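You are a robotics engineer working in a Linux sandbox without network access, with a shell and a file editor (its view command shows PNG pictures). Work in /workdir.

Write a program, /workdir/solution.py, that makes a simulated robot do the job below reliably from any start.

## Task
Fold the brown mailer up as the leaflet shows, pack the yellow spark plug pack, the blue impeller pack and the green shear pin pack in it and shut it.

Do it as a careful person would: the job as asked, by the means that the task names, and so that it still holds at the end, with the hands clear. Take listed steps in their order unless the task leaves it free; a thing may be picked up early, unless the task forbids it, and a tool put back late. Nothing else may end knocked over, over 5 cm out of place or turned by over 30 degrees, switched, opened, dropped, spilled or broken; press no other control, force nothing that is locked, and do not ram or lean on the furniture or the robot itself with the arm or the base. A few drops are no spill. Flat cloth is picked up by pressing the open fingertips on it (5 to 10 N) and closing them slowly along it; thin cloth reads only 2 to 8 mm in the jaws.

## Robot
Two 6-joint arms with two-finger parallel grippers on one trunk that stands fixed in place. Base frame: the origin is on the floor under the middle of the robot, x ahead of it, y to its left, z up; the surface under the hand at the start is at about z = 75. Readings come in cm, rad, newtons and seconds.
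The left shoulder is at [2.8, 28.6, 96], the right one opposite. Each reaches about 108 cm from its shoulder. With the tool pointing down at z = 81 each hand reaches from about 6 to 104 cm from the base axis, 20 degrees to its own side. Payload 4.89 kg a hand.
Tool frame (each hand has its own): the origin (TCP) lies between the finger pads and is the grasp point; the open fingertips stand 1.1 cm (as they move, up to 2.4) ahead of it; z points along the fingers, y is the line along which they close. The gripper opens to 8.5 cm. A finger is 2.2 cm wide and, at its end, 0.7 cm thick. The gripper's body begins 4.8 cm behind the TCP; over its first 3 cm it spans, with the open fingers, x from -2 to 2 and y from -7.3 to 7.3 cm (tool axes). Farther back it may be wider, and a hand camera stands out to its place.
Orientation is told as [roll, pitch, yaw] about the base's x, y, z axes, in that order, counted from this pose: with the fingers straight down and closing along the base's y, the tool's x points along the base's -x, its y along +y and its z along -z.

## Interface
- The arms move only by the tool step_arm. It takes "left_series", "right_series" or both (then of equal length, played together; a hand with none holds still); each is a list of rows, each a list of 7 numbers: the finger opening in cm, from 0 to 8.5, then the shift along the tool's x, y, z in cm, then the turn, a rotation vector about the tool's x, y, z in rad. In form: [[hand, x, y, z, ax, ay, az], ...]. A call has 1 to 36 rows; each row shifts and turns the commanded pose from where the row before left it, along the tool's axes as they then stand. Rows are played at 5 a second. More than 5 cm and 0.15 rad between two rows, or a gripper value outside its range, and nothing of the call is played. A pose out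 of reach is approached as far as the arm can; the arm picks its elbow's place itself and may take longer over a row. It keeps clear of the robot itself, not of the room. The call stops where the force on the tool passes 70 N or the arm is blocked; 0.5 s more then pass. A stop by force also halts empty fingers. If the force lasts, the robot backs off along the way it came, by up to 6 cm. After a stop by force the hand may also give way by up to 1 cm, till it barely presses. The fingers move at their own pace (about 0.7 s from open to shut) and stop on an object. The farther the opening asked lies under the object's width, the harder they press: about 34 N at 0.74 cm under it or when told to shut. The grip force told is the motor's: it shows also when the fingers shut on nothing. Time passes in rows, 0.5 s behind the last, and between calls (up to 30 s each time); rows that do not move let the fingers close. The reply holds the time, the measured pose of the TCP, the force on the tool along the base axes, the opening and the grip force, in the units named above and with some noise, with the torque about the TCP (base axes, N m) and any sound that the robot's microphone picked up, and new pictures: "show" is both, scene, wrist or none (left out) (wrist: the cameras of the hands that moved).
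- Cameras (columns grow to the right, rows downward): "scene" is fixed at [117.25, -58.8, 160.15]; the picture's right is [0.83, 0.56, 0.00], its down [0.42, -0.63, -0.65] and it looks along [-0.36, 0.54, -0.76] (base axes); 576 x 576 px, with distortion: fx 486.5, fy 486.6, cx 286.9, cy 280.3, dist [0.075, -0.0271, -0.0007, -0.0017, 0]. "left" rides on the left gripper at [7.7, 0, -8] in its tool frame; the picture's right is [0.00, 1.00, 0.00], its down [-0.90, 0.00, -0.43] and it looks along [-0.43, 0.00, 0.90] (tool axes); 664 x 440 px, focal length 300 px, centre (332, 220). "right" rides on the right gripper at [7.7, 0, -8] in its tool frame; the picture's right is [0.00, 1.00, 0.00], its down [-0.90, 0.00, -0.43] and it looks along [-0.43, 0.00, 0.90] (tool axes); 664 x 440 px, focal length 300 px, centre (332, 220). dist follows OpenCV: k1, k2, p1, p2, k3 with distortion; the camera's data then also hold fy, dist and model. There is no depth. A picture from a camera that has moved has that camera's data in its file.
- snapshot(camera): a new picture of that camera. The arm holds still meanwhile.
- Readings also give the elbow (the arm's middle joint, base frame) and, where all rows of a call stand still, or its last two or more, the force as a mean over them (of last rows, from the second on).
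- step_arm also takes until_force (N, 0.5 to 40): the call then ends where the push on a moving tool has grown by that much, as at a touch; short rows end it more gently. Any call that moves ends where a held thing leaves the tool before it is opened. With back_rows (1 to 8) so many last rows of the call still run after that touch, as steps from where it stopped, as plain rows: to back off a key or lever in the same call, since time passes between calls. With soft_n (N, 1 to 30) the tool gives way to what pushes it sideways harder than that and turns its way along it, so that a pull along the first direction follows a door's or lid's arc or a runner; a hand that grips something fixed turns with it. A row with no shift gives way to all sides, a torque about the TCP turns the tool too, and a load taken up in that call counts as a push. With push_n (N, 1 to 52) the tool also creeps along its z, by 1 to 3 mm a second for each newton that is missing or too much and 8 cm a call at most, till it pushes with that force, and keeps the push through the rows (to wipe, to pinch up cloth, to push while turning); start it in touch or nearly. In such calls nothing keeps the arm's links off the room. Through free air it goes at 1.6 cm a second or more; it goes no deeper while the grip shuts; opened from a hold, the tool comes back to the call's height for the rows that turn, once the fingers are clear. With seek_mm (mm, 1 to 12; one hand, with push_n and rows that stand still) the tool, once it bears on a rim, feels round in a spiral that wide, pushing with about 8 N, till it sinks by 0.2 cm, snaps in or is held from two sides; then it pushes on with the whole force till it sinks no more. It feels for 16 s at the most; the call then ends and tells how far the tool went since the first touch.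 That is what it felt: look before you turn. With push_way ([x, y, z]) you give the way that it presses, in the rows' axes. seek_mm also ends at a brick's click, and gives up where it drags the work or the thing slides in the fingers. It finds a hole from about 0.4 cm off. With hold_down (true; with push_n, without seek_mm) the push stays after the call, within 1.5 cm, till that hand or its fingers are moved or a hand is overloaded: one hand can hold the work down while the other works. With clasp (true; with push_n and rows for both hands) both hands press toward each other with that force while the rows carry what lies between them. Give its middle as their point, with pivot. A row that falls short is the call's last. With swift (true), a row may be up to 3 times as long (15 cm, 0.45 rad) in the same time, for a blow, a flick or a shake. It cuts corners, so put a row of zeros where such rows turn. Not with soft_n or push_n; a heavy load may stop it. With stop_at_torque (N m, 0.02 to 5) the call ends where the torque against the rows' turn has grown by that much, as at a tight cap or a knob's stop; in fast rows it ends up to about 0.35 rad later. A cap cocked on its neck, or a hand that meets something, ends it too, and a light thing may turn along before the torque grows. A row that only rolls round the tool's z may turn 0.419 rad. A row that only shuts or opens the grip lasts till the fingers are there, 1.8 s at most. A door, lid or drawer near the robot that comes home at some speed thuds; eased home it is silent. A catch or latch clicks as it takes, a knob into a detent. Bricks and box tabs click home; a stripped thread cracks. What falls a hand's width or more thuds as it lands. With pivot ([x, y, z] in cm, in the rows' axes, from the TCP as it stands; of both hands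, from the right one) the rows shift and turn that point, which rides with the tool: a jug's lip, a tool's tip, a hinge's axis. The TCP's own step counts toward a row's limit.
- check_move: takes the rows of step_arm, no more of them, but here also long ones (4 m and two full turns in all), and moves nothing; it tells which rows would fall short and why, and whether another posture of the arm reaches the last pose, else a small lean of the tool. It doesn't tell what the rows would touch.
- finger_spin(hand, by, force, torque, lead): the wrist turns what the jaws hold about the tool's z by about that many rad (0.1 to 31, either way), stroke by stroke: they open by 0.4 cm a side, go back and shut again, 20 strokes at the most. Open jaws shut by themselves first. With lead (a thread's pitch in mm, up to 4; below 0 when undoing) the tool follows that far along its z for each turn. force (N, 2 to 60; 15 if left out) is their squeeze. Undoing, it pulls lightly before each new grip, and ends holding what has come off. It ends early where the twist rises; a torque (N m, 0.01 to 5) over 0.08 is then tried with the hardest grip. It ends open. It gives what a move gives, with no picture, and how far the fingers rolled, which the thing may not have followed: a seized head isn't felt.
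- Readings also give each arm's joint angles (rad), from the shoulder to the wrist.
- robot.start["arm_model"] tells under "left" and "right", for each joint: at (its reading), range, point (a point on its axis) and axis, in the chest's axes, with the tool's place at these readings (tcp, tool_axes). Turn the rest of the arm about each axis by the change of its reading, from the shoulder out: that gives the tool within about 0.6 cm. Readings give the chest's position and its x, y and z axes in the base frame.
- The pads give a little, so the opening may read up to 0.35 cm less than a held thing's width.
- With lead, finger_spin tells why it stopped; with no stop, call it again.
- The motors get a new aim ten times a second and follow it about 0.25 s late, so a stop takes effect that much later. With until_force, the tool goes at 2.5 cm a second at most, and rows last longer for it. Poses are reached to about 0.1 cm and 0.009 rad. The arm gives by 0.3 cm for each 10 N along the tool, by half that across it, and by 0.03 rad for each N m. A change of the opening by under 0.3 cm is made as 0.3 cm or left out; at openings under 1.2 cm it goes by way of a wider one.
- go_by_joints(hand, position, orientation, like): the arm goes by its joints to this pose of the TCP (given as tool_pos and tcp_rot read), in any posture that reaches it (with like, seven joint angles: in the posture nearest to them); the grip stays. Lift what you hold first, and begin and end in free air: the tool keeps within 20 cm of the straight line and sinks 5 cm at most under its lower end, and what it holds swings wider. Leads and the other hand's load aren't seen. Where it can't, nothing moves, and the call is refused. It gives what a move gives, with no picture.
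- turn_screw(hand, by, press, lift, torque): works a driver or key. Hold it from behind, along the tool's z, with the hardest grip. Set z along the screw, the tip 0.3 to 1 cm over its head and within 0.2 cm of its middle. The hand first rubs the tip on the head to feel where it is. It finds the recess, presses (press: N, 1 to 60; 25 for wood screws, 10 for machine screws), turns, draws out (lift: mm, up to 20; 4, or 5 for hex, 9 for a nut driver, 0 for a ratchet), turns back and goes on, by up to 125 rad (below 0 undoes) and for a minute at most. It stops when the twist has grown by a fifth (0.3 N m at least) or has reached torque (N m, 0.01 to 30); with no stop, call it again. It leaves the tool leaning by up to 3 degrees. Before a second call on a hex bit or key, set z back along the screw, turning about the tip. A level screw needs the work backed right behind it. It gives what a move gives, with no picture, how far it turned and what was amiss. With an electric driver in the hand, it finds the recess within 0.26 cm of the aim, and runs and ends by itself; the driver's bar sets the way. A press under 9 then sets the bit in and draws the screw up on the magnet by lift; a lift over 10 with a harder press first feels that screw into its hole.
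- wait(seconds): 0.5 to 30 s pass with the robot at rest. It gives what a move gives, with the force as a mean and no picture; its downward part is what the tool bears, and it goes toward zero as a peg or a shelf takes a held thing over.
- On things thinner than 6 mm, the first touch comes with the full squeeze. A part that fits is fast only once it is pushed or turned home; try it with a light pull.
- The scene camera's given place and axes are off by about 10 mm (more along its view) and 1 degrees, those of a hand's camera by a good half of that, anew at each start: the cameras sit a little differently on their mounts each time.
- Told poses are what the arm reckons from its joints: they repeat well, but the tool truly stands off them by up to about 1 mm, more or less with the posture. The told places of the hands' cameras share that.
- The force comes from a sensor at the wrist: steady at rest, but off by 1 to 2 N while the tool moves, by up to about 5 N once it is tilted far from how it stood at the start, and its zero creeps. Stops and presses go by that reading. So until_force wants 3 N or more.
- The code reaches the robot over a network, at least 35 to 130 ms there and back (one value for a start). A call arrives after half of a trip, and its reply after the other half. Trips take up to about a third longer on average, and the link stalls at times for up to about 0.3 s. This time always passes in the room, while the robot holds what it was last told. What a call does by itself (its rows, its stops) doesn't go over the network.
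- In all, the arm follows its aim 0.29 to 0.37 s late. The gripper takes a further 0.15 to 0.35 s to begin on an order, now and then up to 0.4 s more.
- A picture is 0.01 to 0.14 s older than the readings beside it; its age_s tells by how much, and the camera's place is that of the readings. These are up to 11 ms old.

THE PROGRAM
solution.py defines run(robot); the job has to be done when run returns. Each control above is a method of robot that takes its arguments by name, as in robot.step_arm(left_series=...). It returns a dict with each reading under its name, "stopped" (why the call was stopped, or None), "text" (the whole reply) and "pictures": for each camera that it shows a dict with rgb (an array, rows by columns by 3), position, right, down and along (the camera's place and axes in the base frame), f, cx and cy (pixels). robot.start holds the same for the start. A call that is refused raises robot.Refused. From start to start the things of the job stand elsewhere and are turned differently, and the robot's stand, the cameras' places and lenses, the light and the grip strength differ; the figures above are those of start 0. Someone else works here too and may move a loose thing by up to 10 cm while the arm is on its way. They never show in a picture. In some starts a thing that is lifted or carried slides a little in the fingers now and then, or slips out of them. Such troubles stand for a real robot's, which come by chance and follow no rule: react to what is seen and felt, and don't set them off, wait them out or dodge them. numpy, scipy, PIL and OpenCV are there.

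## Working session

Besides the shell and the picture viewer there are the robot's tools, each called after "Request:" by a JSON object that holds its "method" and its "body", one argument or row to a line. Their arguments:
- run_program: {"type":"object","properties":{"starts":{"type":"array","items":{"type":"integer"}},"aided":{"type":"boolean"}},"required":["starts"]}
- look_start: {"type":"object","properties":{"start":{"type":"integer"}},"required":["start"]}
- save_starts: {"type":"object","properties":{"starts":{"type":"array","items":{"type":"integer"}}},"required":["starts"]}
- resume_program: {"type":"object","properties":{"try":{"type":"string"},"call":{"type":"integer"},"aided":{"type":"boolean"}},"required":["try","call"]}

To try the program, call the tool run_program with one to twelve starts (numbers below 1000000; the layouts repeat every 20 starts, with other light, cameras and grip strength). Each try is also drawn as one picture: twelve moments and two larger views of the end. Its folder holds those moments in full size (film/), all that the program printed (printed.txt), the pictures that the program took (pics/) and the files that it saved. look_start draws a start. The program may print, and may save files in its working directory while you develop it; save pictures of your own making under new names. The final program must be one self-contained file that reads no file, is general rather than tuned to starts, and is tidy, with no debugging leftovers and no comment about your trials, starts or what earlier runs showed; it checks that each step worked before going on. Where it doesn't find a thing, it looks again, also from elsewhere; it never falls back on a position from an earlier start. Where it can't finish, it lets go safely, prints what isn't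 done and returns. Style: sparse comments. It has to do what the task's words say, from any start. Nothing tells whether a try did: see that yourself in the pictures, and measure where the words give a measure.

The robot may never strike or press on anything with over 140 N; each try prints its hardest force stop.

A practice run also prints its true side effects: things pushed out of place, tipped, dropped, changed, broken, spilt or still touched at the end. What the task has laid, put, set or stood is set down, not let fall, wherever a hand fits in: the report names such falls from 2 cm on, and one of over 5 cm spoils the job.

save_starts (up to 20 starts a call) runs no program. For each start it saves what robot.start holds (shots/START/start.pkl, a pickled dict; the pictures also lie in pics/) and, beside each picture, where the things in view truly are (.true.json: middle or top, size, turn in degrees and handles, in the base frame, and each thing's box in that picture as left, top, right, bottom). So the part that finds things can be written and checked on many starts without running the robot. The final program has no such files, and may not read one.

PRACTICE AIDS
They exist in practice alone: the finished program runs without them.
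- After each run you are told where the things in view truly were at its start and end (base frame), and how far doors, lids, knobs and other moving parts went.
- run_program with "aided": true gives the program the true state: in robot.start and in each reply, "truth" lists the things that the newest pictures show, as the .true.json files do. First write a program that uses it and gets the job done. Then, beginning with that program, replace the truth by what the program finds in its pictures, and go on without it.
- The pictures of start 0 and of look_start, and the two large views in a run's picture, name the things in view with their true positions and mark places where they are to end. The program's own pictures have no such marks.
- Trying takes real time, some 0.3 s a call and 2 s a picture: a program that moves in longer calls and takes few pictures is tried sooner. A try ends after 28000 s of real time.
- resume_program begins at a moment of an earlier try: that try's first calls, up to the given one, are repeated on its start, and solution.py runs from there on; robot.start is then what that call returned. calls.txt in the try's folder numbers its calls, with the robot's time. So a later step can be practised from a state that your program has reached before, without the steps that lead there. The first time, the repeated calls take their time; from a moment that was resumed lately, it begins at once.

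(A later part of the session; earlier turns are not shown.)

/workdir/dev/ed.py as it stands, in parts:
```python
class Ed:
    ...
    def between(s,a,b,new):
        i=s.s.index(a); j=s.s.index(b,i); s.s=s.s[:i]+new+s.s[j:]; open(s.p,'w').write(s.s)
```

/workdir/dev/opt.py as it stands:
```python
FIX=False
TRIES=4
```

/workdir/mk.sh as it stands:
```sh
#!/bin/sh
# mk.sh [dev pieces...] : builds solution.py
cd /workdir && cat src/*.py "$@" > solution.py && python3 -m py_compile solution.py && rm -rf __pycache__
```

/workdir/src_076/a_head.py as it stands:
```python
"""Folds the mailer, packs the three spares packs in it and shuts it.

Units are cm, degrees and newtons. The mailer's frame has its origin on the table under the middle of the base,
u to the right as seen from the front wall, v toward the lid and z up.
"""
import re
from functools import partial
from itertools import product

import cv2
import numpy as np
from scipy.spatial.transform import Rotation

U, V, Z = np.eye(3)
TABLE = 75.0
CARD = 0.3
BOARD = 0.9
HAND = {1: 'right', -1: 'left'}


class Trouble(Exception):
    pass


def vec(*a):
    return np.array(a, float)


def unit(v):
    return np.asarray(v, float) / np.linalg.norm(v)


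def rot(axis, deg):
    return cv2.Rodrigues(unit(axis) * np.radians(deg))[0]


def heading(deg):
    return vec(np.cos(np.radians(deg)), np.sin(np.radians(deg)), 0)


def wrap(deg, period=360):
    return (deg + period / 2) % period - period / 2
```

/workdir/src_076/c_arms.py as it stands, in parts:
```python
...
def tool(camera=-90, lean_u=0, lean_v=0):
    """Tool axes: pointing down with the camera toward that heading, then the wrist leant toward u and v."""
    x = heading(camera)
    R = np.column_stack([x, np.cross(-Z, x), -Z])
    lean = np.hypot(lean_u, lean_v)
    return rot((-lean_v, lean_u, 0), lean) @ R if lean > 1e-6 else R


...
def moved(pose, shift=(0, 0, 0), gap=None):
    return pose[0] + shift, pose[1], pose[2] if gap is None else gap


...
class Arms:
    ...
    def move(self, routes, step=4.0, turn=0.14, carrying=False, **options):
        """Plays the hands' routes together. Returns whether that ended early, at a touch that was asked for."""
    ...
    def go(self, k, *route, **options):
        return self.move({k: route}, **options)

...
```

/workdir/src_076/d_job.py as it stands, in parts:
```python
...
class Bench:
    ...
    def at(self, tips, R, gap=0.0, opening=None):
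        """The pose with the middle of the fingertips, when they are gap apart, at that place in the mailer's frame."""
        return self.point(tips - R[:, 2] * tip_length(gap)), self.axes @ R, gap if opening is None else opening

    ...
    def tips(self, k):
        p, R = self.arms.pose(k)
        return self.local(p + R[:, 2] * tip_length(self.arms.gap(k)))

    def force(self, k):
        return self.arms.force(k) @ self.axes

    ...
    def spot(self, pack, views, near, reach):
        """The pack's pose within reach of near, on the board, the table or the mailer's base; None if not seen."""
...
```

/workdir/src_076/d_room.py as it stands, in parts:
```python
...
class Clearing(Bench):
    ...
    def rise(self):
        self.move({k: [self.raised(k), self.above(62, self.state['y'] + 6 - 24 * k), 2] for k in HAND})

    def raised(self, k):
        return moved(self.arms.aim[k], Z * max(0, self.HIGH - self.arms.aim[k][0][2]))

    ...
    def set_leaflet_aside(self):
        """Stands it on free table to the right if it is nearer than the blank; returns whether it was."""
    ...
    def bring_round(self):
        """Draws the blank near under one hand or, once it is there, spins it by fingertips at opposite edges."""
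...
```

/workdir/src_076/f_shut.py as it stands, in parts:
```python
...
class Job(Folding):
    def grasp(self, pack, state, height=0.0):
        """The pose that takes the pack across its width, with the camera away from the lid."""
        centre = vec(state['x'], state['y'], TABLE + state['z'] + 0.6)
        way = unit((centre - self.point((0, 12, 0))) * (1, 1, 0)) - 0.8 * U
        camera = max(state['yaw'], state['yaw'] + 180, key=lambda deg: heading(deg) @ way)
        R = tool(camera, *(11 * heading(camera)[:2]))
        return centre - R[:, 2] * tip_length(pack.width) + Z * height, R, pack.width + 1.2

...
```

```bash
cd /workdir && python3 - <<'EOF'
import sys
sys.path.insert(0,'dev')
from ed import Ed
e=Ed('a_head.py')
e("BOARD = 0.9\n", "BOARD = 0.9\nFARTHEST = 97.0  # what lies at a greater x is beyond the hands\n")
e=Ed('b_see.py')
e("places = np.array([(state['x'] + a, state['y'] + b, 0) for a in shifts for b in shifts])",
  "places = np.array([(min(state['x'] + a, FARTHEST), state['y'] + b, 0) for a in shifts for b in shifts])")
e=Ed('d_job.py')
e("self.packs[pack] = self.spot(pack, views, {**state, 'z': BOARD}, 54) or self.packs.get(pack)",
  "self.packs[pack] = self.packs.get(pack) or self.spot(pack, views, {**state, 'z': BOARD}, 54)")
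e("""    def press(self, k, u, v, R, force, gap=0, level=CARD):""",
'''    def skim(self, k, spot, R):
        """Brings the fingertips down till they graze the table there; returns what the free hand reads as force."""
        self.go(k, self.at(spot + Z * 8, R), self.at(spot + Z * 0.8, R), 1, self.at(spot + Z * 0.3, R), 1)
        zero = self.force(k)
        for depth in 0.12, 0.24, 0.36, 0.48:
            self.go(k, self.at(spot - Z * depth, R), 2)
            felt = self.force(k)[2] - zero[2]
            if felt > 1.8:
                break
        self.go(k, moved(self.arms.aim[k], Z * (felt / 30 + 0.04)))
        return zero

    def press(self, k, u, v, R, force, gap=0, level=CARD):''')
e=Ed('e_fold.py')
e.between("        start = vec(3 * k, -14.3, 0)\n", "        advance = 0.8\n", "        zero = self.skim(k, vec(3 * k, -14.3, 0), tool())\n")
e=Ed('d_room.py')
e("""            self.rise()
            if self.home or not self.set_leaflet_aside():
                self.bring_round()
""", """            self.rise()
            if self.home or not self.set_leaflet_aside():
                try:
                    self.bring_round()
                except Trouble as trouble:
                    print(f'bringing the mailer round: {trouble}')
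                self.move({k: [moved(self.arms.aim[k], Z * 7)] for k in HAND if self.tips(k)[2] < 10} or {1: [1]})
""")
EOF
sed -n '/def prise/,/advance = 0.8/p' src/e_fold.py; sed -n '/def between/,+8p' dev/ed.py
```

```text
    def prise(self, k, force):
        """Presses a fingertip's side against the front wall's edge and lifts it by friction."""
        zero = self.skim(k, vec(3 * k, -14.3, 0), tool())
        advance = 0.8
    def between(s,a,b,new):
        i=s.s.index(a); j=s.s.index(b,i); s.s=s.s[:i]+new+s.s[j:]; open(s.p,'w').write(s.s)
```

```bash
cd /workdir && python3 - <<'EOF'
import sys
sys.path.insert(0,'dev')
from ed import Ed
e=Ed('d_room.py')
e("""                    print(f'bringing the mailer round: {trouble}')
                self.move({k: [moved(self.arms.aim[k], Z * 7)] for k in HAND if self.tips(k)[2] < 10} or {1: [1]})
""", """                    print(f'bringing the mailer round: {trouble}')
                self.move({k: [self.raised(k, TABLE + 10)] for k in HAND})
""")
e("""    def raised(self, k):
        return moved(self.arms.aim[k], Z * max(0, self.HIGH - self.arms.aim[k][0][2]))
""", """    def raised(self, k, level=HIGH):
        return moved(self.arms.aim[k], Z * max(0, level - self.arms.aim[k][0][2]))
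""")
e("for askew in 60, *[15] * 9:", "for askew in 60, *[15] * 11:")
e("wrap(-90 - self.state['yaw'])\n", "wrap(-70 - self.state['yaw']) - 20\n")
e("R, (0, 0, 22))", "R, (0, 0, 16))")
e("""            for k, (u, v, _) in zip(HAND, spots):
                self.press(k, u, v, R, (0, 0, 10), level=0)
""", """            for k, spot in zip(HAND, spots):
                self.skim(k, spot, R)
""")
e("""        self.move({k: [moved(self.arms.aim[k], Z * 7)] for k in hands})
""", "")
e=Ed('f_shut.py')
e("""            over = self.grasp(pack, state, 5 if near else 12)
""", """            over, self.packs[pack] = self.grasp(pack, state, 5 if near else 12), None
""")
EOF
printf 'FIX=False\nTRIES=4\nLAST=0\n' > dev/opt.py; ./mk.sh dev/dbg.py dev/opt.py; python3 -c "import solution"; awk 'length>120' src/*.py; sed -n '/def bring_round/,/def put_leaflet/p' src/d_room.py
```

```text
    def bring_round(self):
        """Draws the blank near under one hand or, once it is there, spins it by fingertips at opposite edges."""
        middle, spin = self.point(V * 5), wrap(-70 - self.state['yaw']) - 20
        x, y, _ = self.room([(-26, 26, -9, 9), (-20, 20, -20, 20), (-9, 9, -26, 26)], 56, middle[1] - 2, -90)
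        way, R = vec(x, y, TABLE) - middle, tool(180 - self.state['yaw'])
        if np.linalg.norm(way) > 5:
            hands, way, spin = [1], 1.15 * way, 0
            self.press(1, *self.local(middle + 4 * unit(way))[:2], R, (0, 0, 16))
        else:
            sense, strokes = np.sign(spin), []
            for pair in ((20, -7.4), (-20, 7.4)), ((10.5, 26.5), (-17.4, -8.5)):
                spots = sorted([vec(u * sense, v, 0) for u, v in pair], key=lambda spot: self.point(spot)[1])
                dx, dy, _ = self.axes @ (spots[1] - spots[0])
                strokes.append((58 - sense * (np.degrees(np.arctan2(dy, dx)) - 100), spots))
            stroke, spots = max(strokes, key=lambda entry: entry[0] * (entry[0] < 116))
            hands, way, spin = HAND, 0 * way, sense * min(abs(spin) + 2, stroke)
            for k, spot in zip(HAND, spots):
                self.skim(k, spot, R)
        self.move({k: [(middle + share * way + rot(Z, share * spin) @ (p - middle), *rest)
                       for share in np.linspace(0, 1, 35)[1:]] + [2] for k in hands for p, *rest in [self.arms.aim[k]]})

    def put_leaflet_back(self):
```

```bash
cd /workdir && printf 'FIX=False\nTRIES=4\n' > dev/opt.py; ./mk.sh dev/dbg.py dev/opt.py; python3 -c "import solution"
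```

```text
(no output)
```

Request:
{"method": "run_program", "body": {
  "starts": [20,40,60,100,140,160,83,87,91,94,96,99],
  "aided": true
}}

```text
start 20: the program ran to its end; ended at 850 s after 449 calls; force stops 0; side effects: none; picture: runs/077_start20/film.png
truly, at the start (base frame, cm): brown mailer middle [89.5, -18.2, 75.1], turned 90.0 degrees; yellow spark plug pack middle [76.0, 14.5, 77.1], turned 88.0 degrees; brown mailer inside top [89.1, -18.2, 75.3], turned 90.0 degrees; blue impeller pack middle [83.0, 14.3, 77.2], turned 88.0 degrees; green shear pin pack middle [91.0, 14.0, 76.9], turned 88.0 degrees; mailer leaflet middle [45.4, -19.7, 88.3], turned 86.0 degrees; brown mailer tuck flap middle [62.3, -18.2, 75.1], turned to -0.0 degrees (shut 90.0, open 0.0); used spark plug middle [69.0, 44.5, 79.4], turned 0.0 degrees; brown mailer left lid wing middle [71.0, -29.7, 75.1], turned to 0.0 degrees (shut 90.0, open 0.0); used spark plug middle [72.6, 44.5, 79.4], turned 0.0 degrees; brown mailer lid middle [71.1, -18.2, 75.1], turned to -0.0 degrees (shut 90.0, open 0.0); plug tester hood middle [48.2, 55.0, 87.7], turned to -0.0 degrees (shut 0.0, open 100.0); spark plug block middle [72.6, 44.5, 76.5], turned 0.0 degrees; brown mailer left back ear middle [80.3, -30.9, 75.1], turned to 0.0 degrees (shut 90.0, open 0.0); brown mailer back wall middle [80.2, -18.2, 75.1], turned to -0.0 degrees (shut 90.0, open 0.0); spares board middle [84.5, 14.2, 75.4], turned 88.0 degrees
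truly, at the end (base frame, cm): brown mailer left wall top middle [69.6, 2.5, 81.5], turned to 83.6 degrees (shut 90.0, open 0.0); brown mailer right wall top middle [64.1, -16.8, 81.5], turned to 81.7 degrees (shut 90.0, open 0.0); mailer leaflet middle [45.5, -19.5, 88.3], turned 86.0 degrees; brown mailer left lid wing middle [69.3, 1.7, 79.0], turned to 89.0 degrees (shut 90.0, open 0.0); brown mailer left outer wall middle [69.7, 2.8, 78.3], turned to 89.6 degrees (shut 90.0, open 0.0); brown mailer left inner wall middle [69.5, 2.1, 78.4], turned to 95.8 degrees (shut 90.0, open 0.0); used spark plug middle [69.0, 44.5, 79.4], turned 0.0 degrees; brown mailer right outer wall middle [64.0, -17.1, 78.3], turned to 89.6 degrees (shut 90.0, open 0.0); brown mailer right lid wing middle [64.3, -16.0, 79.0], turned to 89.0 degrees (shut 90.0, open 0.0); brown mailer right inner wall middle [64.2, -16.4, 78.4], turned to 97.6 degrees (shut 90.0, open 0.0); used spark plug middle [72.6, 44.5, 79.4], turned 0.0 degrees; plug tester hood middle [48.2, 55.0, 87.7], turned to -0.0 degrees (shut 0.0, open 100.0); spark plug block middle [72.6, 44.5, 76.5], turned 0.0 degrees; brown mailer lid middle [66.8, -7.2, 81.3], turned to 89.8 degrees (shut 90.0, open 0.0); spares board middle [84.5, 14.2, 75.4], turned 88.0 degrees; brown mailer tuck flap middle [61.1, -5.6, 78.4], turned to 89.8 degrees (shut 90.0, open 0.0)
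truly, parts that move: brown mailer tuck flap turns from 90 (shut) to 0 (open) degrees: -0 at the start, -1 to 110.2 on the way, 89.8 at the end; brown mailer left lid wing turns from 90 (shut) to 0 (open) degrees: 0 at the start, 0 to 89.6 on the way, 89 at the end; brown mailer lid turns from 90 (shut) to 0 (open) degrees: -0 at the start, -0 to 89.8 on the way, 89.8 at the end; plug tester hood turns from 0 (shut) to 100 (open) degrees: -0 at the start, -0 to -0 on the way, -0 at the end; brown mailer left back ear turns from 90 (shut) to 0 (open) degrees: 0 at the start, -24.2 to 149.7 on the way, 89.6 at the end; brown mailer back wall turns from 90 (shut) to 0 (open) degrees: -0 at the start, -0 to 146.3 on the way, 91.2 at the end; brown mailer right lid wing turns from 90 (shut) to 0 (open) degrees: 0 at the start, 0 to 90 on the way, 89 at the end; brown mailer right back ear turns from 90 (shut) to 0 (open) degrees: 0 at the start, -23 to 148.6 on the way, 89.6 at the end
end 14 850

start 40: the program ran to its end; ended at 854 s after 454 calls; force stops 0; side effects: none; picture: runs/077_start40/film.png
truly, at the start (base frame, cm): brown mailer middle [89.5, -18.2, 75.1], turned 90.0 degrees; yellow spark plug pack middle [76.0, 14.5, 77.1], turned 88.0 degrees; brown mailer inside top [89.1, -18.2, 75.3], turned 90.0 degrees; blue impeller pack middle [83.0, 14.3, 77.2], turned 88.0 degrees; green shear pin pack middle [91.0, 14.0, 76.9], turned 88.0 degrees; mailer leaflet middle [45.4, -19.7, 88.3], turned 86.0 degrees; used spark plug middle [69.0, 44.5, 79.4], turned 0.0 degrees; used spark plug middle [72.6, 44.5, 79.4], turned 0.0 degrees; spark plug block middle [72.6, 44.5, 76.5], turned 0.0 degrees; brown mailer left lid wing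 middle [71.0, -29.7, 75.1], turned to 0.0 degrees (shut 90.0, open 0.0); brown mailer tuck flap middle [62.3, -18.2, 75.1], turned to -0.0 degrees (shut 90.0, open 0.0); brown mailer lid middle [71.1, -18.2, 75.1], turned to -0.0 degrees (shut 90.0, open 0.0); spares board middle [84.5, 14.2, 75.4], turned 88.0 degrees; brown mailer left back ear middle [80.3, -30.9, 75.1], turned to 0.0 degrees (shut 90.0, open 0.0); spark plug tester test key middle [56.6, 57.2, 80.0], slid to -0.0 (shut 0.0, open 0.2); brown mailer back wall middle [80.2, -18.2, 75.1], turned to -0.0 degrees (shut 90.0, open 0.0)
truly, at the end (base frame, cm): brown mailer left wall top middle [68.5, 2.8, 81.5], turned to 86.8 degrees (shut 90.0, open 0.0); brown mailer right wall top middle [62.5, -16.3, 81.5], turned to 80.9 degrees (shut 90.0, open 0.0); mailer leaflet middle [43.9, -20.0, 88.3], turned 86.0 degrees; brown mailer left outer wall middle [68.6, 3.1, 78.3], turned to 89.6 degrees (shut 90.0, open 0.0); brown mailer left lid wing middle [68.3, 2.1, 78.9], turned to 89.0 degrees (shut 90.0, open 0.0); brown mailer left inner wall middle [68.4, 2.4, 78.4], turned to 92.6 degrees (shut 90.0, open 0.0); used spark plug middle [69.0, 44.5, 79.4], turned 0.0 degrees; brown mailer right outer wall middle [62.5, -16.6, 78.3], turned to 89.6 degrees (shut 90.0, open 0.0); used spark plug middle [72.6, 44.5, 79.4], turned 0.0 degrees; brown mailer right lid wing middle [62.8, -15.6, 78.9], turned to 89.0 degrees (shut 90.0, open 0.0); brown mailer right inner wall middle [62.7, -16.0, 78.5], turned to 98.4 degrees (shut 90.0, open 0.0); brown mailer lid middle [65.6, -6.8, 81.2], turned to 90.7 degrees (shut 90.0, open 0.0); spark plug block middle [72.6, 44.5, 76.5], turned 0.0 degrees; spares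 board middle [84.5, 14.2, 75.4], turned 88.0 degrees; brown mailer front wall middle [59.6, -4.9, 78.3], turned to 89.2 degrees (shut 90.0, open 0.0); brown mailer tuck flap middle [59.9, -5.0, 78.2], turned to 88.9 degrees (shut 90.0, open 0.0)
truly, parts that move: brown mailer left lid wing turns from 90 (shut) to 0 (open) degrees: 0 at the start, 0 to 89.1 on the way, 89 at the end; brown mailer tuck flap turns from 90 (shut) to 0 (open) degrees: -0 at the start, -0 to 111.4 on the way, 88.9 at the end; brown mailer lid turns from 90 (shut) to 0 (open) degrees: -0 at the start, -0 to 90.7 on the way, 90.7 at the end; brown mailer left back ear turns from 90 (shut) to 0 (open) degrees: 0 at the start, -25 to 150.6 on the way, 89.6 at the end; spark plug tester test key slides from 0 (shut) to 2 (open) mm: -0 at the start, -0 to -0 on the way, -0 at the end; brown mailer back wall turns from 90 (shut) to 0 (open) degrees: -0 at the start, -0.1 to 91.2 on the way, 91.2 at the end; brown mailer right lid wing turns from 90 (shut) to 0 (open) degrees: 0 at the start, 0 to 90.4 on the way, 89 at the end; brown mailer right back ear turns from 90 (shut) to 0 (open) degrees: 0 at the start, -24 to 145.4 on the way, 89.6 at the end
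end 14 854

start 60: the program ran to its end; ended at 938 s after 498 calls; force stops 0; side effects: none; picture: runs/077_start60/film.png
truly, at the start (base frame, cm): brown mailer middle [89.5, -18.2, 75.1], turned 90.0 degrees; yellow spark plug pack middle [76.0, 14.5, 77.1], turned 88.0 degrees; brown mailer inside top [89.1, -18.2, 75.3], turned 90.0 degrees; blue impeller pack middle [83.0, 14.3, 77.2], turned 88.0 degrees; green shear pin pack middle [91.0, 14.0, 76.9], turned 88.0 degrees; mailer leaflet middle [45.4, -19.7, 88.3], turned 86.0 degrees; used spark plug middle [72.6, 44.5, 79.4], turned 0.0 degrees; used spark plug middle [69.0, 44.5, 79.4], turned 0.0 degrees; spark plug block middle [72.6, 44.5, 76.5], turned 0.0 degrees; brown mailer tuck flap middle [62.3, -18.2, 75.1], turned to -0.0 degrees (shut 90.0, open 0.0); brown mailer left lid wing middle [71.0, -29.7, 75.1], turned to 0.0 degrees (shut 90.0, open 0.0); brown mailer lid middle [71.1, -18.2, 75.1], turned to -0.0 degrees (shut 90.0, open 0.0); spares board middle [84.5, 14.2, 75.4], turned 88.0 degrees; plug tester hood middle [48.2, 55.0, 87.7], turned to -0.0 degrees (shut 0.0, open 100.0); spark plug tester test key middle [56.6, 57.2, 80.0], slid to -0.0 (shut 0.0, open 0.2); brown mailer left back ear middle [80.3, -30.9, 75.1], turned to 0.0 degrees (shut 90.0, open 0.0)
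truly, at the end (base frame, cm): brown mailer left wall top middle [69.1, 2.9, 81.5], turned to 80.9 degrees (shut 90.0, open 0.0); brown mailer right wall top middle [63.5, -16.4, 81.5], turned to 81.4 degrees (shut 90.0, open 0.0); mailer leaflet middle [44.8, -19.4, 88.3], turned 86.0 degrees; brown mailer left lid wing middle [68.9, 2.1, 79.0], turned to 89.0 degrees (shut 90.0, open 0.0); brown mailer left outer wall middle [69.2, 3.2, 78.3], turned to 89.6 degrees (shut 90.0, open 0.0); used spark plug middle [69.0, 44.5, 79.4], turned 0.0 degrees; brown mailer left inner wall middle [69.0, 2.5, 78.5], turned to 98.4 degrees (shut 90.0, open 0.0); brown mailer right outer wall middle [63.4, -16.7, 78.3], turned to 89.6 degrees (shut 90.0, open 0.0); brown mailer right lid wing middle [63.7, -15.6, 79.0], turned to 89.0 degrees (shut 90.0, open 0.0); used spark plug middle [72.6, 44.5, 79.4], turned 0.0 degrees; brown mailer right inner wall middle [63.6, -16.0, 78.5], turned to 97.8 degrees (shut 90.0, open 0.0); plug tester hood middle [48.2, 55.0, 87.7], turned to -0.0 degrees (shut 0.0, open 100.0); spark plug block middle [72.6, 44.5, 76.5], turned 0.0 degrees; brown mailer lid middle [66.3, -6.7, 81.4], turned to 89.4 degrees (shut 90.0, open 0.0); spares board middle [84.5, 14.2, 75.4], turned 88.0 degrees; brown mailer tuck flap middle [60.7, -5.1, 78.5], turned to 90.2 degrees (shut 90.0, open 0.0)
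truly, parts that move: brown mailer tuck flap turns from 90 (shut) to 0 (open) degrees: -0 at the start, -1 to 109.4 on the way, 90.2 at the end; brown mailer left lid wing turns from 90 (shut) to 0 (open) degrees: 0 at the start, 0 to 91.2 on the way, 89 at the end; brown mailer lid turns from 90 (shut) to 0 (open) degrees: -0 at the start, -0 to 89.4 on the way, 89.4 at the end; plug tester hood turns from 0 (shut) to 100 (open) degrees: -0 at the start, -0 to -0 on the way, -0 at the end; spark plug tester test key slides from 0 (shut) to 2 (open) mm: -0 at the start, -0 to -0 on the way, -0 at the end; brown mailer left back ear turns from 90 (shut) to 0 (open) degrees: 0 at the start, -24.2 to 147 on the way, 89.6 at the end; brown mailer right lid wing turns from 90 (shut) to 0 (open) degrees: 0 at the start, 0 to 89.1 on the way, 89 at the end; brown mailer right back ear turns from 90 (shut) to 0 (open) degrees: 0 at the start, -22.9 to 148.8 on the way, 89.6 at the end
TROUBLE 6 337 stopped in row 6 (left hand): the held thing left the tool; the commanded pose is now the measured one
TROUBLE 7 385 stopped in row 6 (left hand): the held thing left the tool; the commanded pose is now the measured one
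end 14 938

start 100: the program ran to its end; ended at 44 s after 23 calls; force stops 0; side effects: none; picture: runs/077_start100/film.png
truly, at the start (base frame, cm): brown mailer middle [89.5, -18.2, 75.1], turned 90.0 degrees; yellow spark plug pack middle [76.0, 14.5, 77.1], turned 88.0 degrees; brown mailer inside top [89.1, -18.2, 75.3], turned 90.0 degrees; blue impeller pack middle [83.0, 14.3, 77.2], turned 88.0 degrees; green shear pin pack middle [91.0, 14.0, 76.9], turned 88.0 degrees; mailer leaflet middle [45.4, -19.7, 88.3], turned 86.0 degrees; brown mailer tuck flap middle [62.3, -18.2, 75.1], turned to -0.0 degrees (shut 90.0, open 0.0); brown mailer lid middle [71.1, -18.2, 75.1], turned to -0.0 degrees (shut 90.0, open 0.0); brown mailer left lid wing middle [71.0, -29.7, 75.1], turned to 0.0 degrees (shut 90.0, open 0.0); brown mailer right lid wing middle [71.0, -6.6, 75.1], turned to 0.0 degrees (shut 90.0, open 0.0); used spark plug middle [69.0, 44.5, 79.4], turned 0.0 degrees; brown mailer back wall middle [80.2, -18.2, 75.1], turned to -0.0 degrees (shut 90.0, open 0.0); spares board middle [84.5, 14.2, 75.4], turned 88.0 degrees; used spark plug middle [72.6, 44.5, 79.4], turned 0.0 degrees; brown mailer left back ear middle [80.3, -30.9, 75.1], turned to 0.0 degrees (shut 90.0, open 0.0); spark plug block middle [72.6, 44.5, 76.5], turned 0.0 degrees
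truly, at the end (base frame, cm): brown mailer middle [89.5, -18.2, 75.1], turned 90.0 degrees; yellow spark plug pack middle [76.0, 14.5, 77.1], turned 88.0 degrees; brown mailer inside top [89.1, -18.2, 75.3], turned 90.0 degrees; blue impeller pack middle [83.0, 14.3, 77.2], turned 88.0 degrees; green shear pin pack middle [91.0, 14.0, 76.9], turned 88.0 degrees; mailer leaflet middle [73.0, -73.7, 88.3], turned 180.0 degrees; trolling motor tiller middle [64.4, -111.3, 80.6], turned to -35.0 degrees (shut -35.0, open 35.0); brown mailer right lid wing middle [71.0, -6.6, 75.1], turned to 0.0 degrees (shut 90.0, open 0.0); spares board middle [84.5, 14.2, 75.4], turned 88.0 degrees; brown mailer right back ear middle [80.4, -5.5, 75.1], turned to 0.0 degrees (shut 90.0, open 0.0)
truly, parts that move: brown mailer tuck flap turns from 90 (shut) to 0 (open) degrees: -0 at the start, -0 to -0 on the way, -0 at the end; brown mailer lid turns from 90 (shut) to 0 (open) degrees: -0 at the start, -0 to -0 on the way, -0 at the end; brown mailer left lid wing turns from 90 (shut) to 0 (open) degrees: 0 at the start, 0 to 0 on the way, 0 at the end; brown mailer right lid wing turns from 90 (shut) to 0 (open) degrees: 0 at the start, 0 to 0 on the way, 0 at the end; brown mailer back wall turns from 90 (shut) to 0 (open) degrees: -0 at the start, -0 to -0 on the way, -0 at the end; brown mailer left back ear turns from 90 (shut) to 0 (open) degrees: 0 at the start, 0 to 0 on the way, 0 at the end; brown mailer right back ear turns from 90 (shut) to 0 (open) degrees: 0 at the start, 0 to 0 on the way, 0 at the end; brown mailer right wall top turns from 90 (shut) to 0 (open) degrees: 0 at the start, 0 to 0 on the way, 0 at the end
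Traceback (most recent call last):
  File "solution.py", line 1457, in run
    job.prepare(); first = 0; st = spy.true(spy.truth)
    ~~~~~~~~~~~^^
  File "solution.py", line 754, in prepare
    if self.home or not self.set_leaflet_aside():
                        ~~~~~~~~~~~~~~~~~~~~~~^^
  File "solution.py", line 799, in set_leaflet_aside
    self.aside = self.carry_leaflet(self.home, {'x': x, 'y': y, 'yaw': yaw})
                 ~~~~~~~~~~~~~~~~~~^^^^^^^^^^^^^^^^^^^^^^^^^^^^^^^^^^^^^^^^^
  File "solution.py", line 816, in carry_leaflet
    self.go(1, self.arms.drawn_back(1, 6), step=2)
    ~~~~~~~^^^^^^^^^^^^^^^^^^^^^^^^^^^^^^^^^^^^^^^
  File "solution.py", line 477, in go
    return self.move({k: route}, **options)
           ~~~~~~~~~^^^^^^^^^^^^^^^^^^^^^^^
  File "solution.py", line 1375, in move
    return _move(self, routes, step, turn, *a, **k)
  File "solution.py", line 460, in move
    raise Trouble(f'the {HAND[k]} hand does not reach')
<run_path>.Trouble: the right hand does not reach

start 140: the program ran to its end; ended at 841 s after 429 calls; force stops 0; side effects: none; picture: runs/077_start140/film.png
truly, at the start (base frame, cm): brown mailer middle [89.5, -18.2, 75.1], turned 90.0 degrees; yellow spark plug pack middle [76.0, 14.5, 77.1], turned 88.0 degrees; brown mailer inside top [89.1, -18.2, 75.3], turned 90.0 degrees; blue impeller pack middle [83.0, 14.3, 77.2], turned 88.0 degrees; green shear pin pack middle [91.0, 14.0, 76.9], turned 88.0 degrees; mailer leaflet middle [45.4, -19.7, 88.3], turned 86.0 degrees; brown mailer tuck flap middle [62.3, -18.2, 75.1], turned to -0.0 degrees (shut 90.0, open 0.0); brown mailer left lid wing middle [71.0, -29.7, 75.1], turned to 0.0 degrees (shut 90.0, open 0.0); brown mailer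 lid middle [71.1, -18.2, 75.1], turned to -0.0 degrees (shut 90.0, open 0.0); used spark plug middle [69.0, 44.5, 79.4], turned 0.0 degrees; used spark plug middle [72.6, 44.5, 79.4], turned 0.0 degrees; brown mailer left back ear middle [80.3, -30.9, 75.1], turned to 0.0 degrees (shut 90.0, open 0.0); spark plug block middle [72.6, 44.5, 76.5], turned 0.0 degrees; plug tester hood middle [48.2, 55.0, 87.7], turned to -0.0 degrees (shut 0.0, open 100.0); brown mailer back wall middle [80.2, -18.2, 75.1], turned to -0.0 degrees (shut 90.0, open 0.0); brown mailer right lid wing middle [71.0, -6.6, 75.1], turned to 0.0 degrees (shut 90.0, open 0.0)
truly, at the end (base frame, cm): brown mailer left wall top middle [68.7, 2.7, 81.5], turned to 81.5 degrees (shut 90.0, open 0.0); brown mailer right wall top middle [63.4, -16.6, 81.5], turned to 83.5 degrees (shut 90.0, open 0.0); mailer leaflet middle [44.9, -19.6, 88.3], turned 86.0 degrees; brown mailer left lid wing middle [68.5, 2.0, 79.0], turned to 89.0 degrees (shut 90.0, open 0.0); brown mailer left outer wall middle [68.8, 3.1, 78.3], turned to 89.6 degrees (shut 90.0, open 0.0); brown mailer left inner wall middle [68.6, 2.4, 78.4], turned to 97.8 degrees (shut 90.0, open 0.0); used spark plug middle [69.0, 44.5, 79.4], turned 0.0 degrees; brown mailer right outer wall middle [63.3, -16.9, 78.3], turned to 89.6 degrees (shut 90.0, open 0.0); brown mailer right lid wing middle [63.6, -15.8, 79.0], turned to 89.0 degrees (shut 90.0, open 0.0); brown mailer right inner wall middle [63.5, -16.2, 78.4], turned to 95.8 degrees (shut 90.0, open 0.0); used spark plug middle [72.6, 44.5, 79.4], turned 0.0 degrees; brown mailer lid middle [66.1, -6.9, 81.3], turned to 90.1 degrees (shut 90.0, open 0.0); spark plug block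 middle [72.6, 44.5, 76.5], turned 0.0 degrees; spares board middle [84.5, 14.2, 75.4], turned 88.0 degrees; brown mailer tuck flap middle [60.4, -5.4, 78.4], turned to 89.6 degrees (shut 90.0, open 0.0); brown mailer front wall middle [60.1, -5.3, 78.3], turned to 89.1 degrees (shut 90.0, open 0.0)
truly, parts that move: brown mailer tuck flap turns from 90 (shut) to 0 (open) degrees: -0 at the start, -1 to 110.2 on the way, 89.6 at the end; brown mailer left lid wing turns from 90 (shut) to 0 (open) degrees: 0 at the start, 0 to 90.4 on the way, 89 at the end; brown mailer lid turns from 90 (shut) to 0 (open) degrees: -0 at the start, -0 to 90.1 on the way, 90.1 at the end; brown mailer left back ear turns from 90 (shut) to 0 (open) degrees: 0 at the start, -24.9 to 149.3 on the way, 89.6 at the end; plug tester hood turns from 0 (shut) to 100 (open) degrees: -0 at the start, -0 to -0 on the way, -0 at the end; brown mailer back wall turns from 90 (shut) to 0 (open) degrees: -0 at the start, -0.1 to 146.5 on the way, 91.2 at the end; brown mailer right lid wing turns from 90 (shut) to 0 (open) degrees: 0 at the start, 0 to 90.6 on the way, 89 at the end; brown mailer right back ear turns from 90 (shut) to 0 (open) degrees: 0 at the start, -24 to 146.3 on the way, 89.6 at the end
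end 14 841

start 160: the program ran to its end; ended at 904 s after 499 calls; force stops 0; side effects: none; picture: runs/077_start160/film.png
truly, at the start (base frame, cm): brown mailer middle [89.5, -18.2, 75.1], turned 90.0 degrees; yellow spark plug pack middle [76.0, 14.5, 77.1], turned 88.0 degrees; brown mailer inside top [89.1, -18.2, 75.3], turned 90.0 degrees; blue impeller pack middle [83.0, 14.3, 77.2], turned 88.0 degrees; green shear pin pack middle [91.0, 14.0, 76.9], turned 88.0 degrees; mailer leaflet middle [45.4, -19.7, 88.3], turned 86.0 degrees; brown mailer tuck flap middle [62.3, -18.2, 75.1], turned to -0.0 degrees (shut 90.0, open 0.0); brown mailer lid middle [71.1, -18.2, 75.1], turned to -0.0 degrees (shut 90.0, open 0.0); brown mailer right lid wing middle [71.0, -6.6, 75.1], turned to 0.0 degrees (shut 90.0, open 0.0); brown mailer left lid wing middle [71.0, -29.7, 75.1], turned to 0.0 degrees (shut 90.0, open 0.0); brown mailer back wall middle [80.2, -18.2, 75.1], turned to -0.0 degrees (shut 90.0, open 0.0); used spark plug middle [69.0, 44.5, 79.4], turned 0.0 degrees; plug tester hood middle [48.2, 55.0, 87.7], turned to -0.0 degrees (shut 0.0, open 100.0); brown mailer right back ear middle [80.4, -5.5, 75.1], turned to 0.0 degrees (shut 90.0, open 0.0); brown mailer left back ear middle [80.3, -30.9, 75.1], turned to 0.0 degrees (shut 90.0, open 0.0); used spark plug middle [72.6, 44.5, 79.4], turned 0.0 degrees
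truly, at the end (base frame, cm): brown mailer left wall top middle [69.5, 2.7, 81.5], turned to 84.5 degrees (shut 90.0, open 0.0); brown mailer right wall top middle [63.7, -16.5, 81.5], turned to 83.1 degrees (shut 90.0, open 0.0); mailer leaflet middle [45.3, -19.7, 88.3], turned 87.0 degrees; brown mailer left lid wing middle [69.2, 1.9, 79.0], turned to 89.0 degrees (shut 90.0, open 0.0); brown mailer left outer wall middle [69.6, 3.0, 78.3], turned to 89.6 degrees (shut 90.0, open 0.0); brown mailer left inner wall middle [69.4, 2.3, 78.4], turned to 94.8 degrees (shut 90.0, open 0.0); used spark plug middle [69.0, 44.5, 79.4], turned 0.0 degrees; brown mailer right outer wall middle [63.6, -16.8, 78.3], turned to 89.6 degrees (shut 90.0, open 0.0); brown mailer right lid wing middle [63.9, -15.7, 79.0], turned to 89.0 degrees (shut 90.0, open 0.0); used spark plug middle [72.6, 44.5, 79.4], turned 0.0 degrees; brown mailer right inner wall middle [63.8, -16.1, 78.4], turned to 96.2 degrees (shut 90.0, open 0.0); spark plug block middle [72.6, 44.5, 76.5], turned 0.0 degrees; brown mailer lid middle [66.6, -6.9, 81.4], turned to 89.8 degrees (shut 90.0, open 0.0); spares board middle [84.5, 14.2, 75.4], turned 88.0 degrees; brown mailer tuck flap middle [60.9, -5.2, 78.4], turned to 89.9 degrees (shut 90.0, open 0.0); brown mailer front wall middle [60.6, -5.1, 78.3], turned to 89.2 degrees (shut 90.0, open 0.0)
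truly, parts that move: brown mailer tuck flap turns from 90 (shut) to 0 (open) degrees: -0 at the start, -1 to 112.2 on the way, 89.9 at the end; brown mailer lid turns from 90 (shut) to 0 (open) degrees: -0 at the start, -0 to 89.8 on the way, 89.8 at the end; brown mailer right lid wing turns from 90 (shut) to 0 (open) degrees: 0 at the start, 0 to 89.1 on the way, 89 at the end; brown mailer left lid wing turns from 90 (shut) to 0 (open) degrees: 0 at the start, 0 to 90.4 on the way, 89 at the end; brown mailer back wall turns from 90 (shut) to 0 (open) degrees: -0 at the start, -0.1 to 145.6 on the way, 91.2 at the end; plug tester hood turns from 0 (shut) to 100 (open) degrees: -0 at the start, -0 to -0 on the way, -0 at the end; brown mailer right back ear turns from 90 (shut) to 0 (open) degrees: 0 at the start, -20.2 to 149.1 on the way, 89.6 at the end; brown mailer left back ear turns from 90 (shut) to 0 (open) degrees: 0 at the start, -22.3 to 149.8 on the way, 89.6 at the end
TROUBLE 8 406 stopped in row 4 (left hand): the held thing left the tool; the commanded pose is now the measured one
end 14 904

start 83: the program ran to its end; ended at 543 s after 284 calls; force stops 0; side effects: none; picture: runs/077_start83/film.png
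truly, at the start (base frame, cm): brown mailer middle [52.9, 18.7, 75.1], turned -90.0 degrees; yellow spark plug pack middle [45.0, -23.7, 77.1], turned 94.0 degrees; brown mailer inside top [53.3, 18.7, 75.3], turned -90.0 degrees; blue impeller pack middle [51.9, -23.2, 77.2], turned 94.0 degrees; green shear pin pack middle [59.9, -22.6, 76.9], turned 94.0 degrees; brown mailer left lid wing middle [71.4, 30.3, 75.1], turned to 0.0 degrees (shut 90.0, open 0.0); brown mailer left back ear middle [62.0, 31.5, 75.1], turned to 0.0 degrees (shut 90.0, open 0.0); brown mailer lid middle [71.4, 18.8, 75.1], turned to 0.0 degrees (shut 90.0, open 0.0); brown mailer back wall middle [62.2, 18.7, 75.1], turned to -0.0 degrees (shut 90.0, open 0.0); brown mailer tuck flap middle [80.1, 18.9, 75.1], turned to -0.0 degrees (shut 90.0, open 0.0); brown mailer left outer wall middle [52.8, 32.2, 75.1], turned to 0.0 degrees (shut 90.0, open 0.0); brown mailer left wall top middle [52.8, 35.7, 75.1], turned to 0.0 degrees (shut 90.0, open 0.0); spares board middle [53.4, -23.1, 75.4], turned 94.0 degrees; brown mailer right lid wing middle [71.5, 7.3, 75.1], turned to 0.0 degrees (shut 90.0, open 0.0); brown mailer left inner wall middle [52.8, 39.1, 75.1], turned to 0.0 degrees (shut 90.0, open 0.0); brown mailer right back ear middle [62.2, 6.0, 75.1], turned to 0.0 degrees (shut 90.0, open 0.0)
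truly, at the end (base frame, cm): brown mailer right wall top middle [58.2, 4.7, 81.4], turned to 91.7 degrees (shut 90.0, open 0.0); brown mailer left wall top middle [63.8, 23.9, 81.5], turned to 79.0 degrees (shut 90.0, open 0.0); brown mailer right outer wall middle [58.1, 4.3, 78.3], turned to 89.6 degrees (shut 90.0, open 0.0); brown mailer left outer wall middle [63.8, 24.2, 78.3], turned to 89.7 degrees (shut 90.0, open 0.0); brown mailer right lid wing middle [58.4, 5.4, 79.0], turned to 89.0 degrees (shut 90.0, open 0.0); brown mailer right inner wall middle [58.3, 5.0, 78.3], turned to 87.6 degrees (shut 90.0, open 0.0); brown mailer left inner wall middle [63.6, 23.6, 78.5], turned to 100.2 degrees (shut 90.0, open 0.0); brown mailer left lid wing middle [63.5, 23.2, 79.0], turned to 89.0 degrees (shut 90.0, open 0.0); spares board middle [53.4, -23.1, 75.4], turned 94.0 degrees; brown mailer lid middle [61.0, 14.3, 81.3], turned to 90.0 degrees (shut 90.0, open 0.0); brown mailer tuck flap middle [55.3, 15.9, 78.4], turned to 89.6 degrees (shut 90.0, open 0.0); brown mailer front wall middle [55.0, 16.0, 78.3], turned to 89.2 degrees (shut 90.0, open 0.0); brown mailer back wall middle [66.8, 12.6, 78.3], turned to 91.1 degrees (shut 90.0, open 0.0)
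truly, parts that move: brown mailer left lid wing turns from 90 (shut) to 0 (open) degrees: 0 at the start, 0 to 90.2 on the way, 89 at the end; brown mailer left back ear turns from 90 (shut) to 0 (open) degrees: 0 at the start, -24.8 to 148.6 on the way, 89.6 at the end; brown mailer lid turns from 90 (shut) to 0 (open) degrees: 0 at the start, 0 to 90 on the way, 90 at the end; brown mailer back wall turns from 90 (shut) to 0 (open) degrees: -0 at the start, -0 to 91.2 on the way, 91.1 at the end; brown mailer tuck flap turns from 90 (shut) to 0 (open) degrees: -0 at the start, -0.3 to 109.5 on the way, 89.6 at the end; brown mailer left outer wall turns from 90 (shut) to 0 (open) degrees: 0 at the start, 0 to 90.4 on the way, 89.7 at the end; brown mailer left wall top turns from 90 (shut) to 0 (open) degrees: 0 at the start, -0.5 to 80.5 on the way, 79 at the end; brown mailer right lid wing turns from 90 (shut) to 0 (open) degrees: 0 at the start, 0 to 90.3 on the way, 89 at the end
end 13 543

start 87: the program ran to its end; ended at 558 s after 280 calls; force stops 0; side effects: none; picture: runs/077_start87/film.png
truly, at the start (base frame, cm): brown mailer middle [47.7, 26.1, 75.1], turned -92.0 degrees; yellow spark plug pack middle [54.3, -7.5, 77.1], turned -86.0 degrees; brown mailer inside top [48.1, 26.0, 75.3], turned -92.0 degrees; blue impeller pack middle [47.3, -8.0, 77.2], turned -86.0 degrees; green shear pin pack middle [39.3, -8.5, 76.9], turned -86.0 degrees; brown mailer left lid wing middle [66.6, 36.9, 75.1], turned to 0.0 degrees (shut 90.0, open 0.0); brown mailer left back ear middle [57.3, 38.4, 75.1], turned to 0.0 degrees (shut 90.0, open 0.0); spares board middle [45.8, -8.1, 75.4], turned -86.0 degrees; mailer leaflet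 middle [89.5, 31.8, 88.3], turned -89.0 degrees; brown mailer lid middle [66.1, 25.4, 75.1], turned to -0.0 degrees (shut 90.0, open 0.0); brown mailer back wall middle [57.0, 25.7, 75.1], turned to -0.0 degrees (shut 90.0, open 0.0); brown mailer tuck flap middle [74.9, 25.0, 75.1], turned to -0.0 degrees (shut 90.0, open 0.0); brown mailer left outer wall middle [48.2, 39.6, 75.1], turned to 0.0 degrees (shut 90.0, open 0.0); brown mailer left wall top middle [48.3, 43.0, 75.1], turned to 0.0 degrees (shut 90.0, open 0.0); brown mailer left inner wall middle [48.4, 46.5, 75.1], turned to 0.0 degrees (shut 90.0, open 0.0); brown mailer right inner wall middle [46.9, 5.7, 75.1], turned to 0.0 degrees (shut 90.0, open 0.0)
truly, at the end (base frame, cm): spares board middle [45.8, -8.1, 75.4], turned -86.0 degrees; brown mailer right wall top middle [53.5, 4.6, 81.5], turned to 81.9 degrees (shut 90.0, open 0.0); brown mailer left wall top middle [59.4, 23.8, 81.5], turned to 81.8 degrees (shut 90.0, open 0.0); brown mailer right outer wall middle [53.4, 4.3, 78.3], turned to 89.6 degrees (shut 90.0, open 0.0); brown mailer right inner wall middle [53.6, 5.0, 78.4], turned to 97.4 degrees (shut 90.0, open 0.0); brown mailer right lid wing middle [53.7, 5.4, 78.9], turned to 89.0 degrees (shut 90.0, open 0.0); brown mailer left outer wall middle [59.5, 24.1, 78.3], turned to 89.6 degrees (shut 90.0, open 0.0); brown mailer left inner wall middle [59.3, 23.4, 78.4], turned to 97.5 degrees (shut 90.0, open 0.0); brown mailer left lid wing middle [59.2, 23.0, 78.9], turned to 89.0 degrees (shut 90.0, open 0.0); brown mailer lid middle [56.4, 14.2, 81.3], turned to 90.6 degrees (shut 90.0, open 0.0); brown mailer front wall middle [50.5, 16.0, 78.3], turned to 89.2 degrees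 (shut 90.0, open 0.0); brown mailer tuck flap middle [50.8, 16.0, 78.3], turned to 89.0 degrees (shut 90.0, open 0.0); brown mailer back wall middle [62.2, 12.4, 78.3], turned to 91.2 degrees (shut 90.0, open 0.0); mailer leaflet middle [89.5, 31.8, 88.3], turned -89.0 degrees; used spark plug middle [62.4, -39.5, 79.4], turned 180.0 degrees; spark plug block middle [62.4, -39.5, 76.5], turned 180.0 degrees
truly, parts that move: brown mailer left lid wing turns from 90 (shut) to 0 (open) degrees: 0 at the start, 0 to 90.7 on the way, 89 at the end; brown mailer left back ear turns from 90 (shut) to 0 (open) degrees: 0 at the start, -23.4 to 147.8 on the way, 89.6 at the end; brown mailer lid turns from 90 (shut) to 0 (open) degrees: -0 at the start, -0 to 90.6 on the way, 90.6 at the end; brown mailer back wall turns from 90 (shut) to 0 (open) degrees: -0 at the start, -0 to 146 on the way, 91.2 at the end; brown mailer tuck flap turns from 90 (shut) to 0 (open) degrees: -0 at the start, -1 to 109.4 on the way, 89 at the end; brown mailer left outer wall turns from 90 (shut) to 0 (open) degrees: 0 at the start, 0 to 90.4 on the way, 89.6 at the end; brown mailer left wall top turns from 90 (shut) to 0 (open) degrees: 0 at the start, -0.5 to 83 on the way, 81.8 at the end; brown mailer left inner wall turns from 90 (shut) to 0 (open) degrees: 0 at the start, 0 to 117.2 on the way, 97.5 at the end
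end 13 558

start 91: the program ran to its end; ended at 552 s after 278 calls; force stops 0; side effects: none; picture: runs/077_start91/film.png
truly, at the start (base frame, cm): brown mailer middle [50.6, 16.4, 75.1], turned -108.0 degrees; yellow spark plug pack middle [45.3, -23.4, 77.1], turned 89.0 degrees; brown mailer inside top [51.0, 16.3, 75.3], turned -108.0 degrees; blue impeller pack middle [52.3, -23.5, 77.2], turned 89.0 degrees; green shear pin pack middle [60.3, -23.7, 76.9], turned 89.0 degrees; brown mailer back wall middle [59.5, 13.6, 75.1], turned to -0.0 degrees (shut 90.0, open 0.0); brown mailer front wall middle [41.8, 19.3, 75.1], turned to 0.0 degrees (shut 90.0, open 0.0); brown mailer left outer wall middle [54.8, 29.3, 75.1], turned to 0.0 degrees (shut 90.0, open 0.0); brown mailer left back ear middle [63.3, 25.7, 75.1], turned to 0.0 degrees (shut 90.0, open 0.0); brown mailer right outer wall middle [46.4, 3.6, 75.1], turned to 0.0 degrees (shut 90.0, open 0.0); brown mailer right back ear middle [55.4, 1.5, 75.1], turned to 0.0 degrees (shut 90.0, open 0.0); brown mailer lid middle [68.1, 10.7, 75.1], turned to -0.0 degrees (shut 90.0, open 0.0); brown mailer left wall top middle [55.8, 32.6, 75.1], turned to 0.0 degrees (shut 90.0, open 0.0); brown mailer left front ear middle [45.8, 31.4, 75.1], turned to -0.0 degrees (shut 90.0, open 0.0); brown mailer right wall top middle [45.4, 0.3, 75.1], turned to 0.0 degrees (shut 90.0, open 0.0); brown mailer right front ear middle [37.9, 7.1, 75.1], turned to -0.0 degrees (shut 90.0, open 0.0)
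truly, at the end (base frame, cm): brown mailer right wall top middle [55.9, 9.4, 81.5], turned to 81.2 degrees (shut 90.0, open 0.0); brown mailer left wall top middle [61.9, 28.5, 81.5], turned to 80.5 degrees (shut 90.0, open 0.0); brown mailer right outer wall middle [55.9, 9.1, 78.3], turned to 89.6 degrees (shut 90.0, open 0.0); brown mailer left outer wall middle [62.0, 28.9, 78.3], turned to 89.6 degrees (shut 90.0, open 0.0); brown mailer right lid wing middle [56.2, 10.1, 79.0], turned to 89.0 degrees (shut 90.0, open 0.0); brown mailer right inner wall middle [56.1, 9.8, 78.5], turned to 98.1 degrees (shut 90.0, open 0.0); brown mailer left lid wing middle [61.6, 27.8, 79.0], turned to 89.0 degrees (shut 90.0, open 0.0); brown mailer left inner wall middle [61.8, 28.2, 78.5], turned to 98.8 degrees (shut 90.0, open 0.0); spares board middle [53.8, -23.6, 75.4], turned 89.0 degrees; brown mailer lid middle [58.9, 19.0, 81.3], turned to 90.0 degrees (shut 90.0, open 0.0); brown mailer tuck flap middle [53.3, 20.7, 78.4], turned to 89.6 degrees (shut 90.0, open 0.0); brown mailer front wall middle [53.0, 20.8, 78.3], turned to 89.1 degrees (shut 90.0, open 0.0); brown mailer back wall middle [64.7, 17.2, 78.3], turned to 91.2 degrees (shut 90.0, open 0.0)
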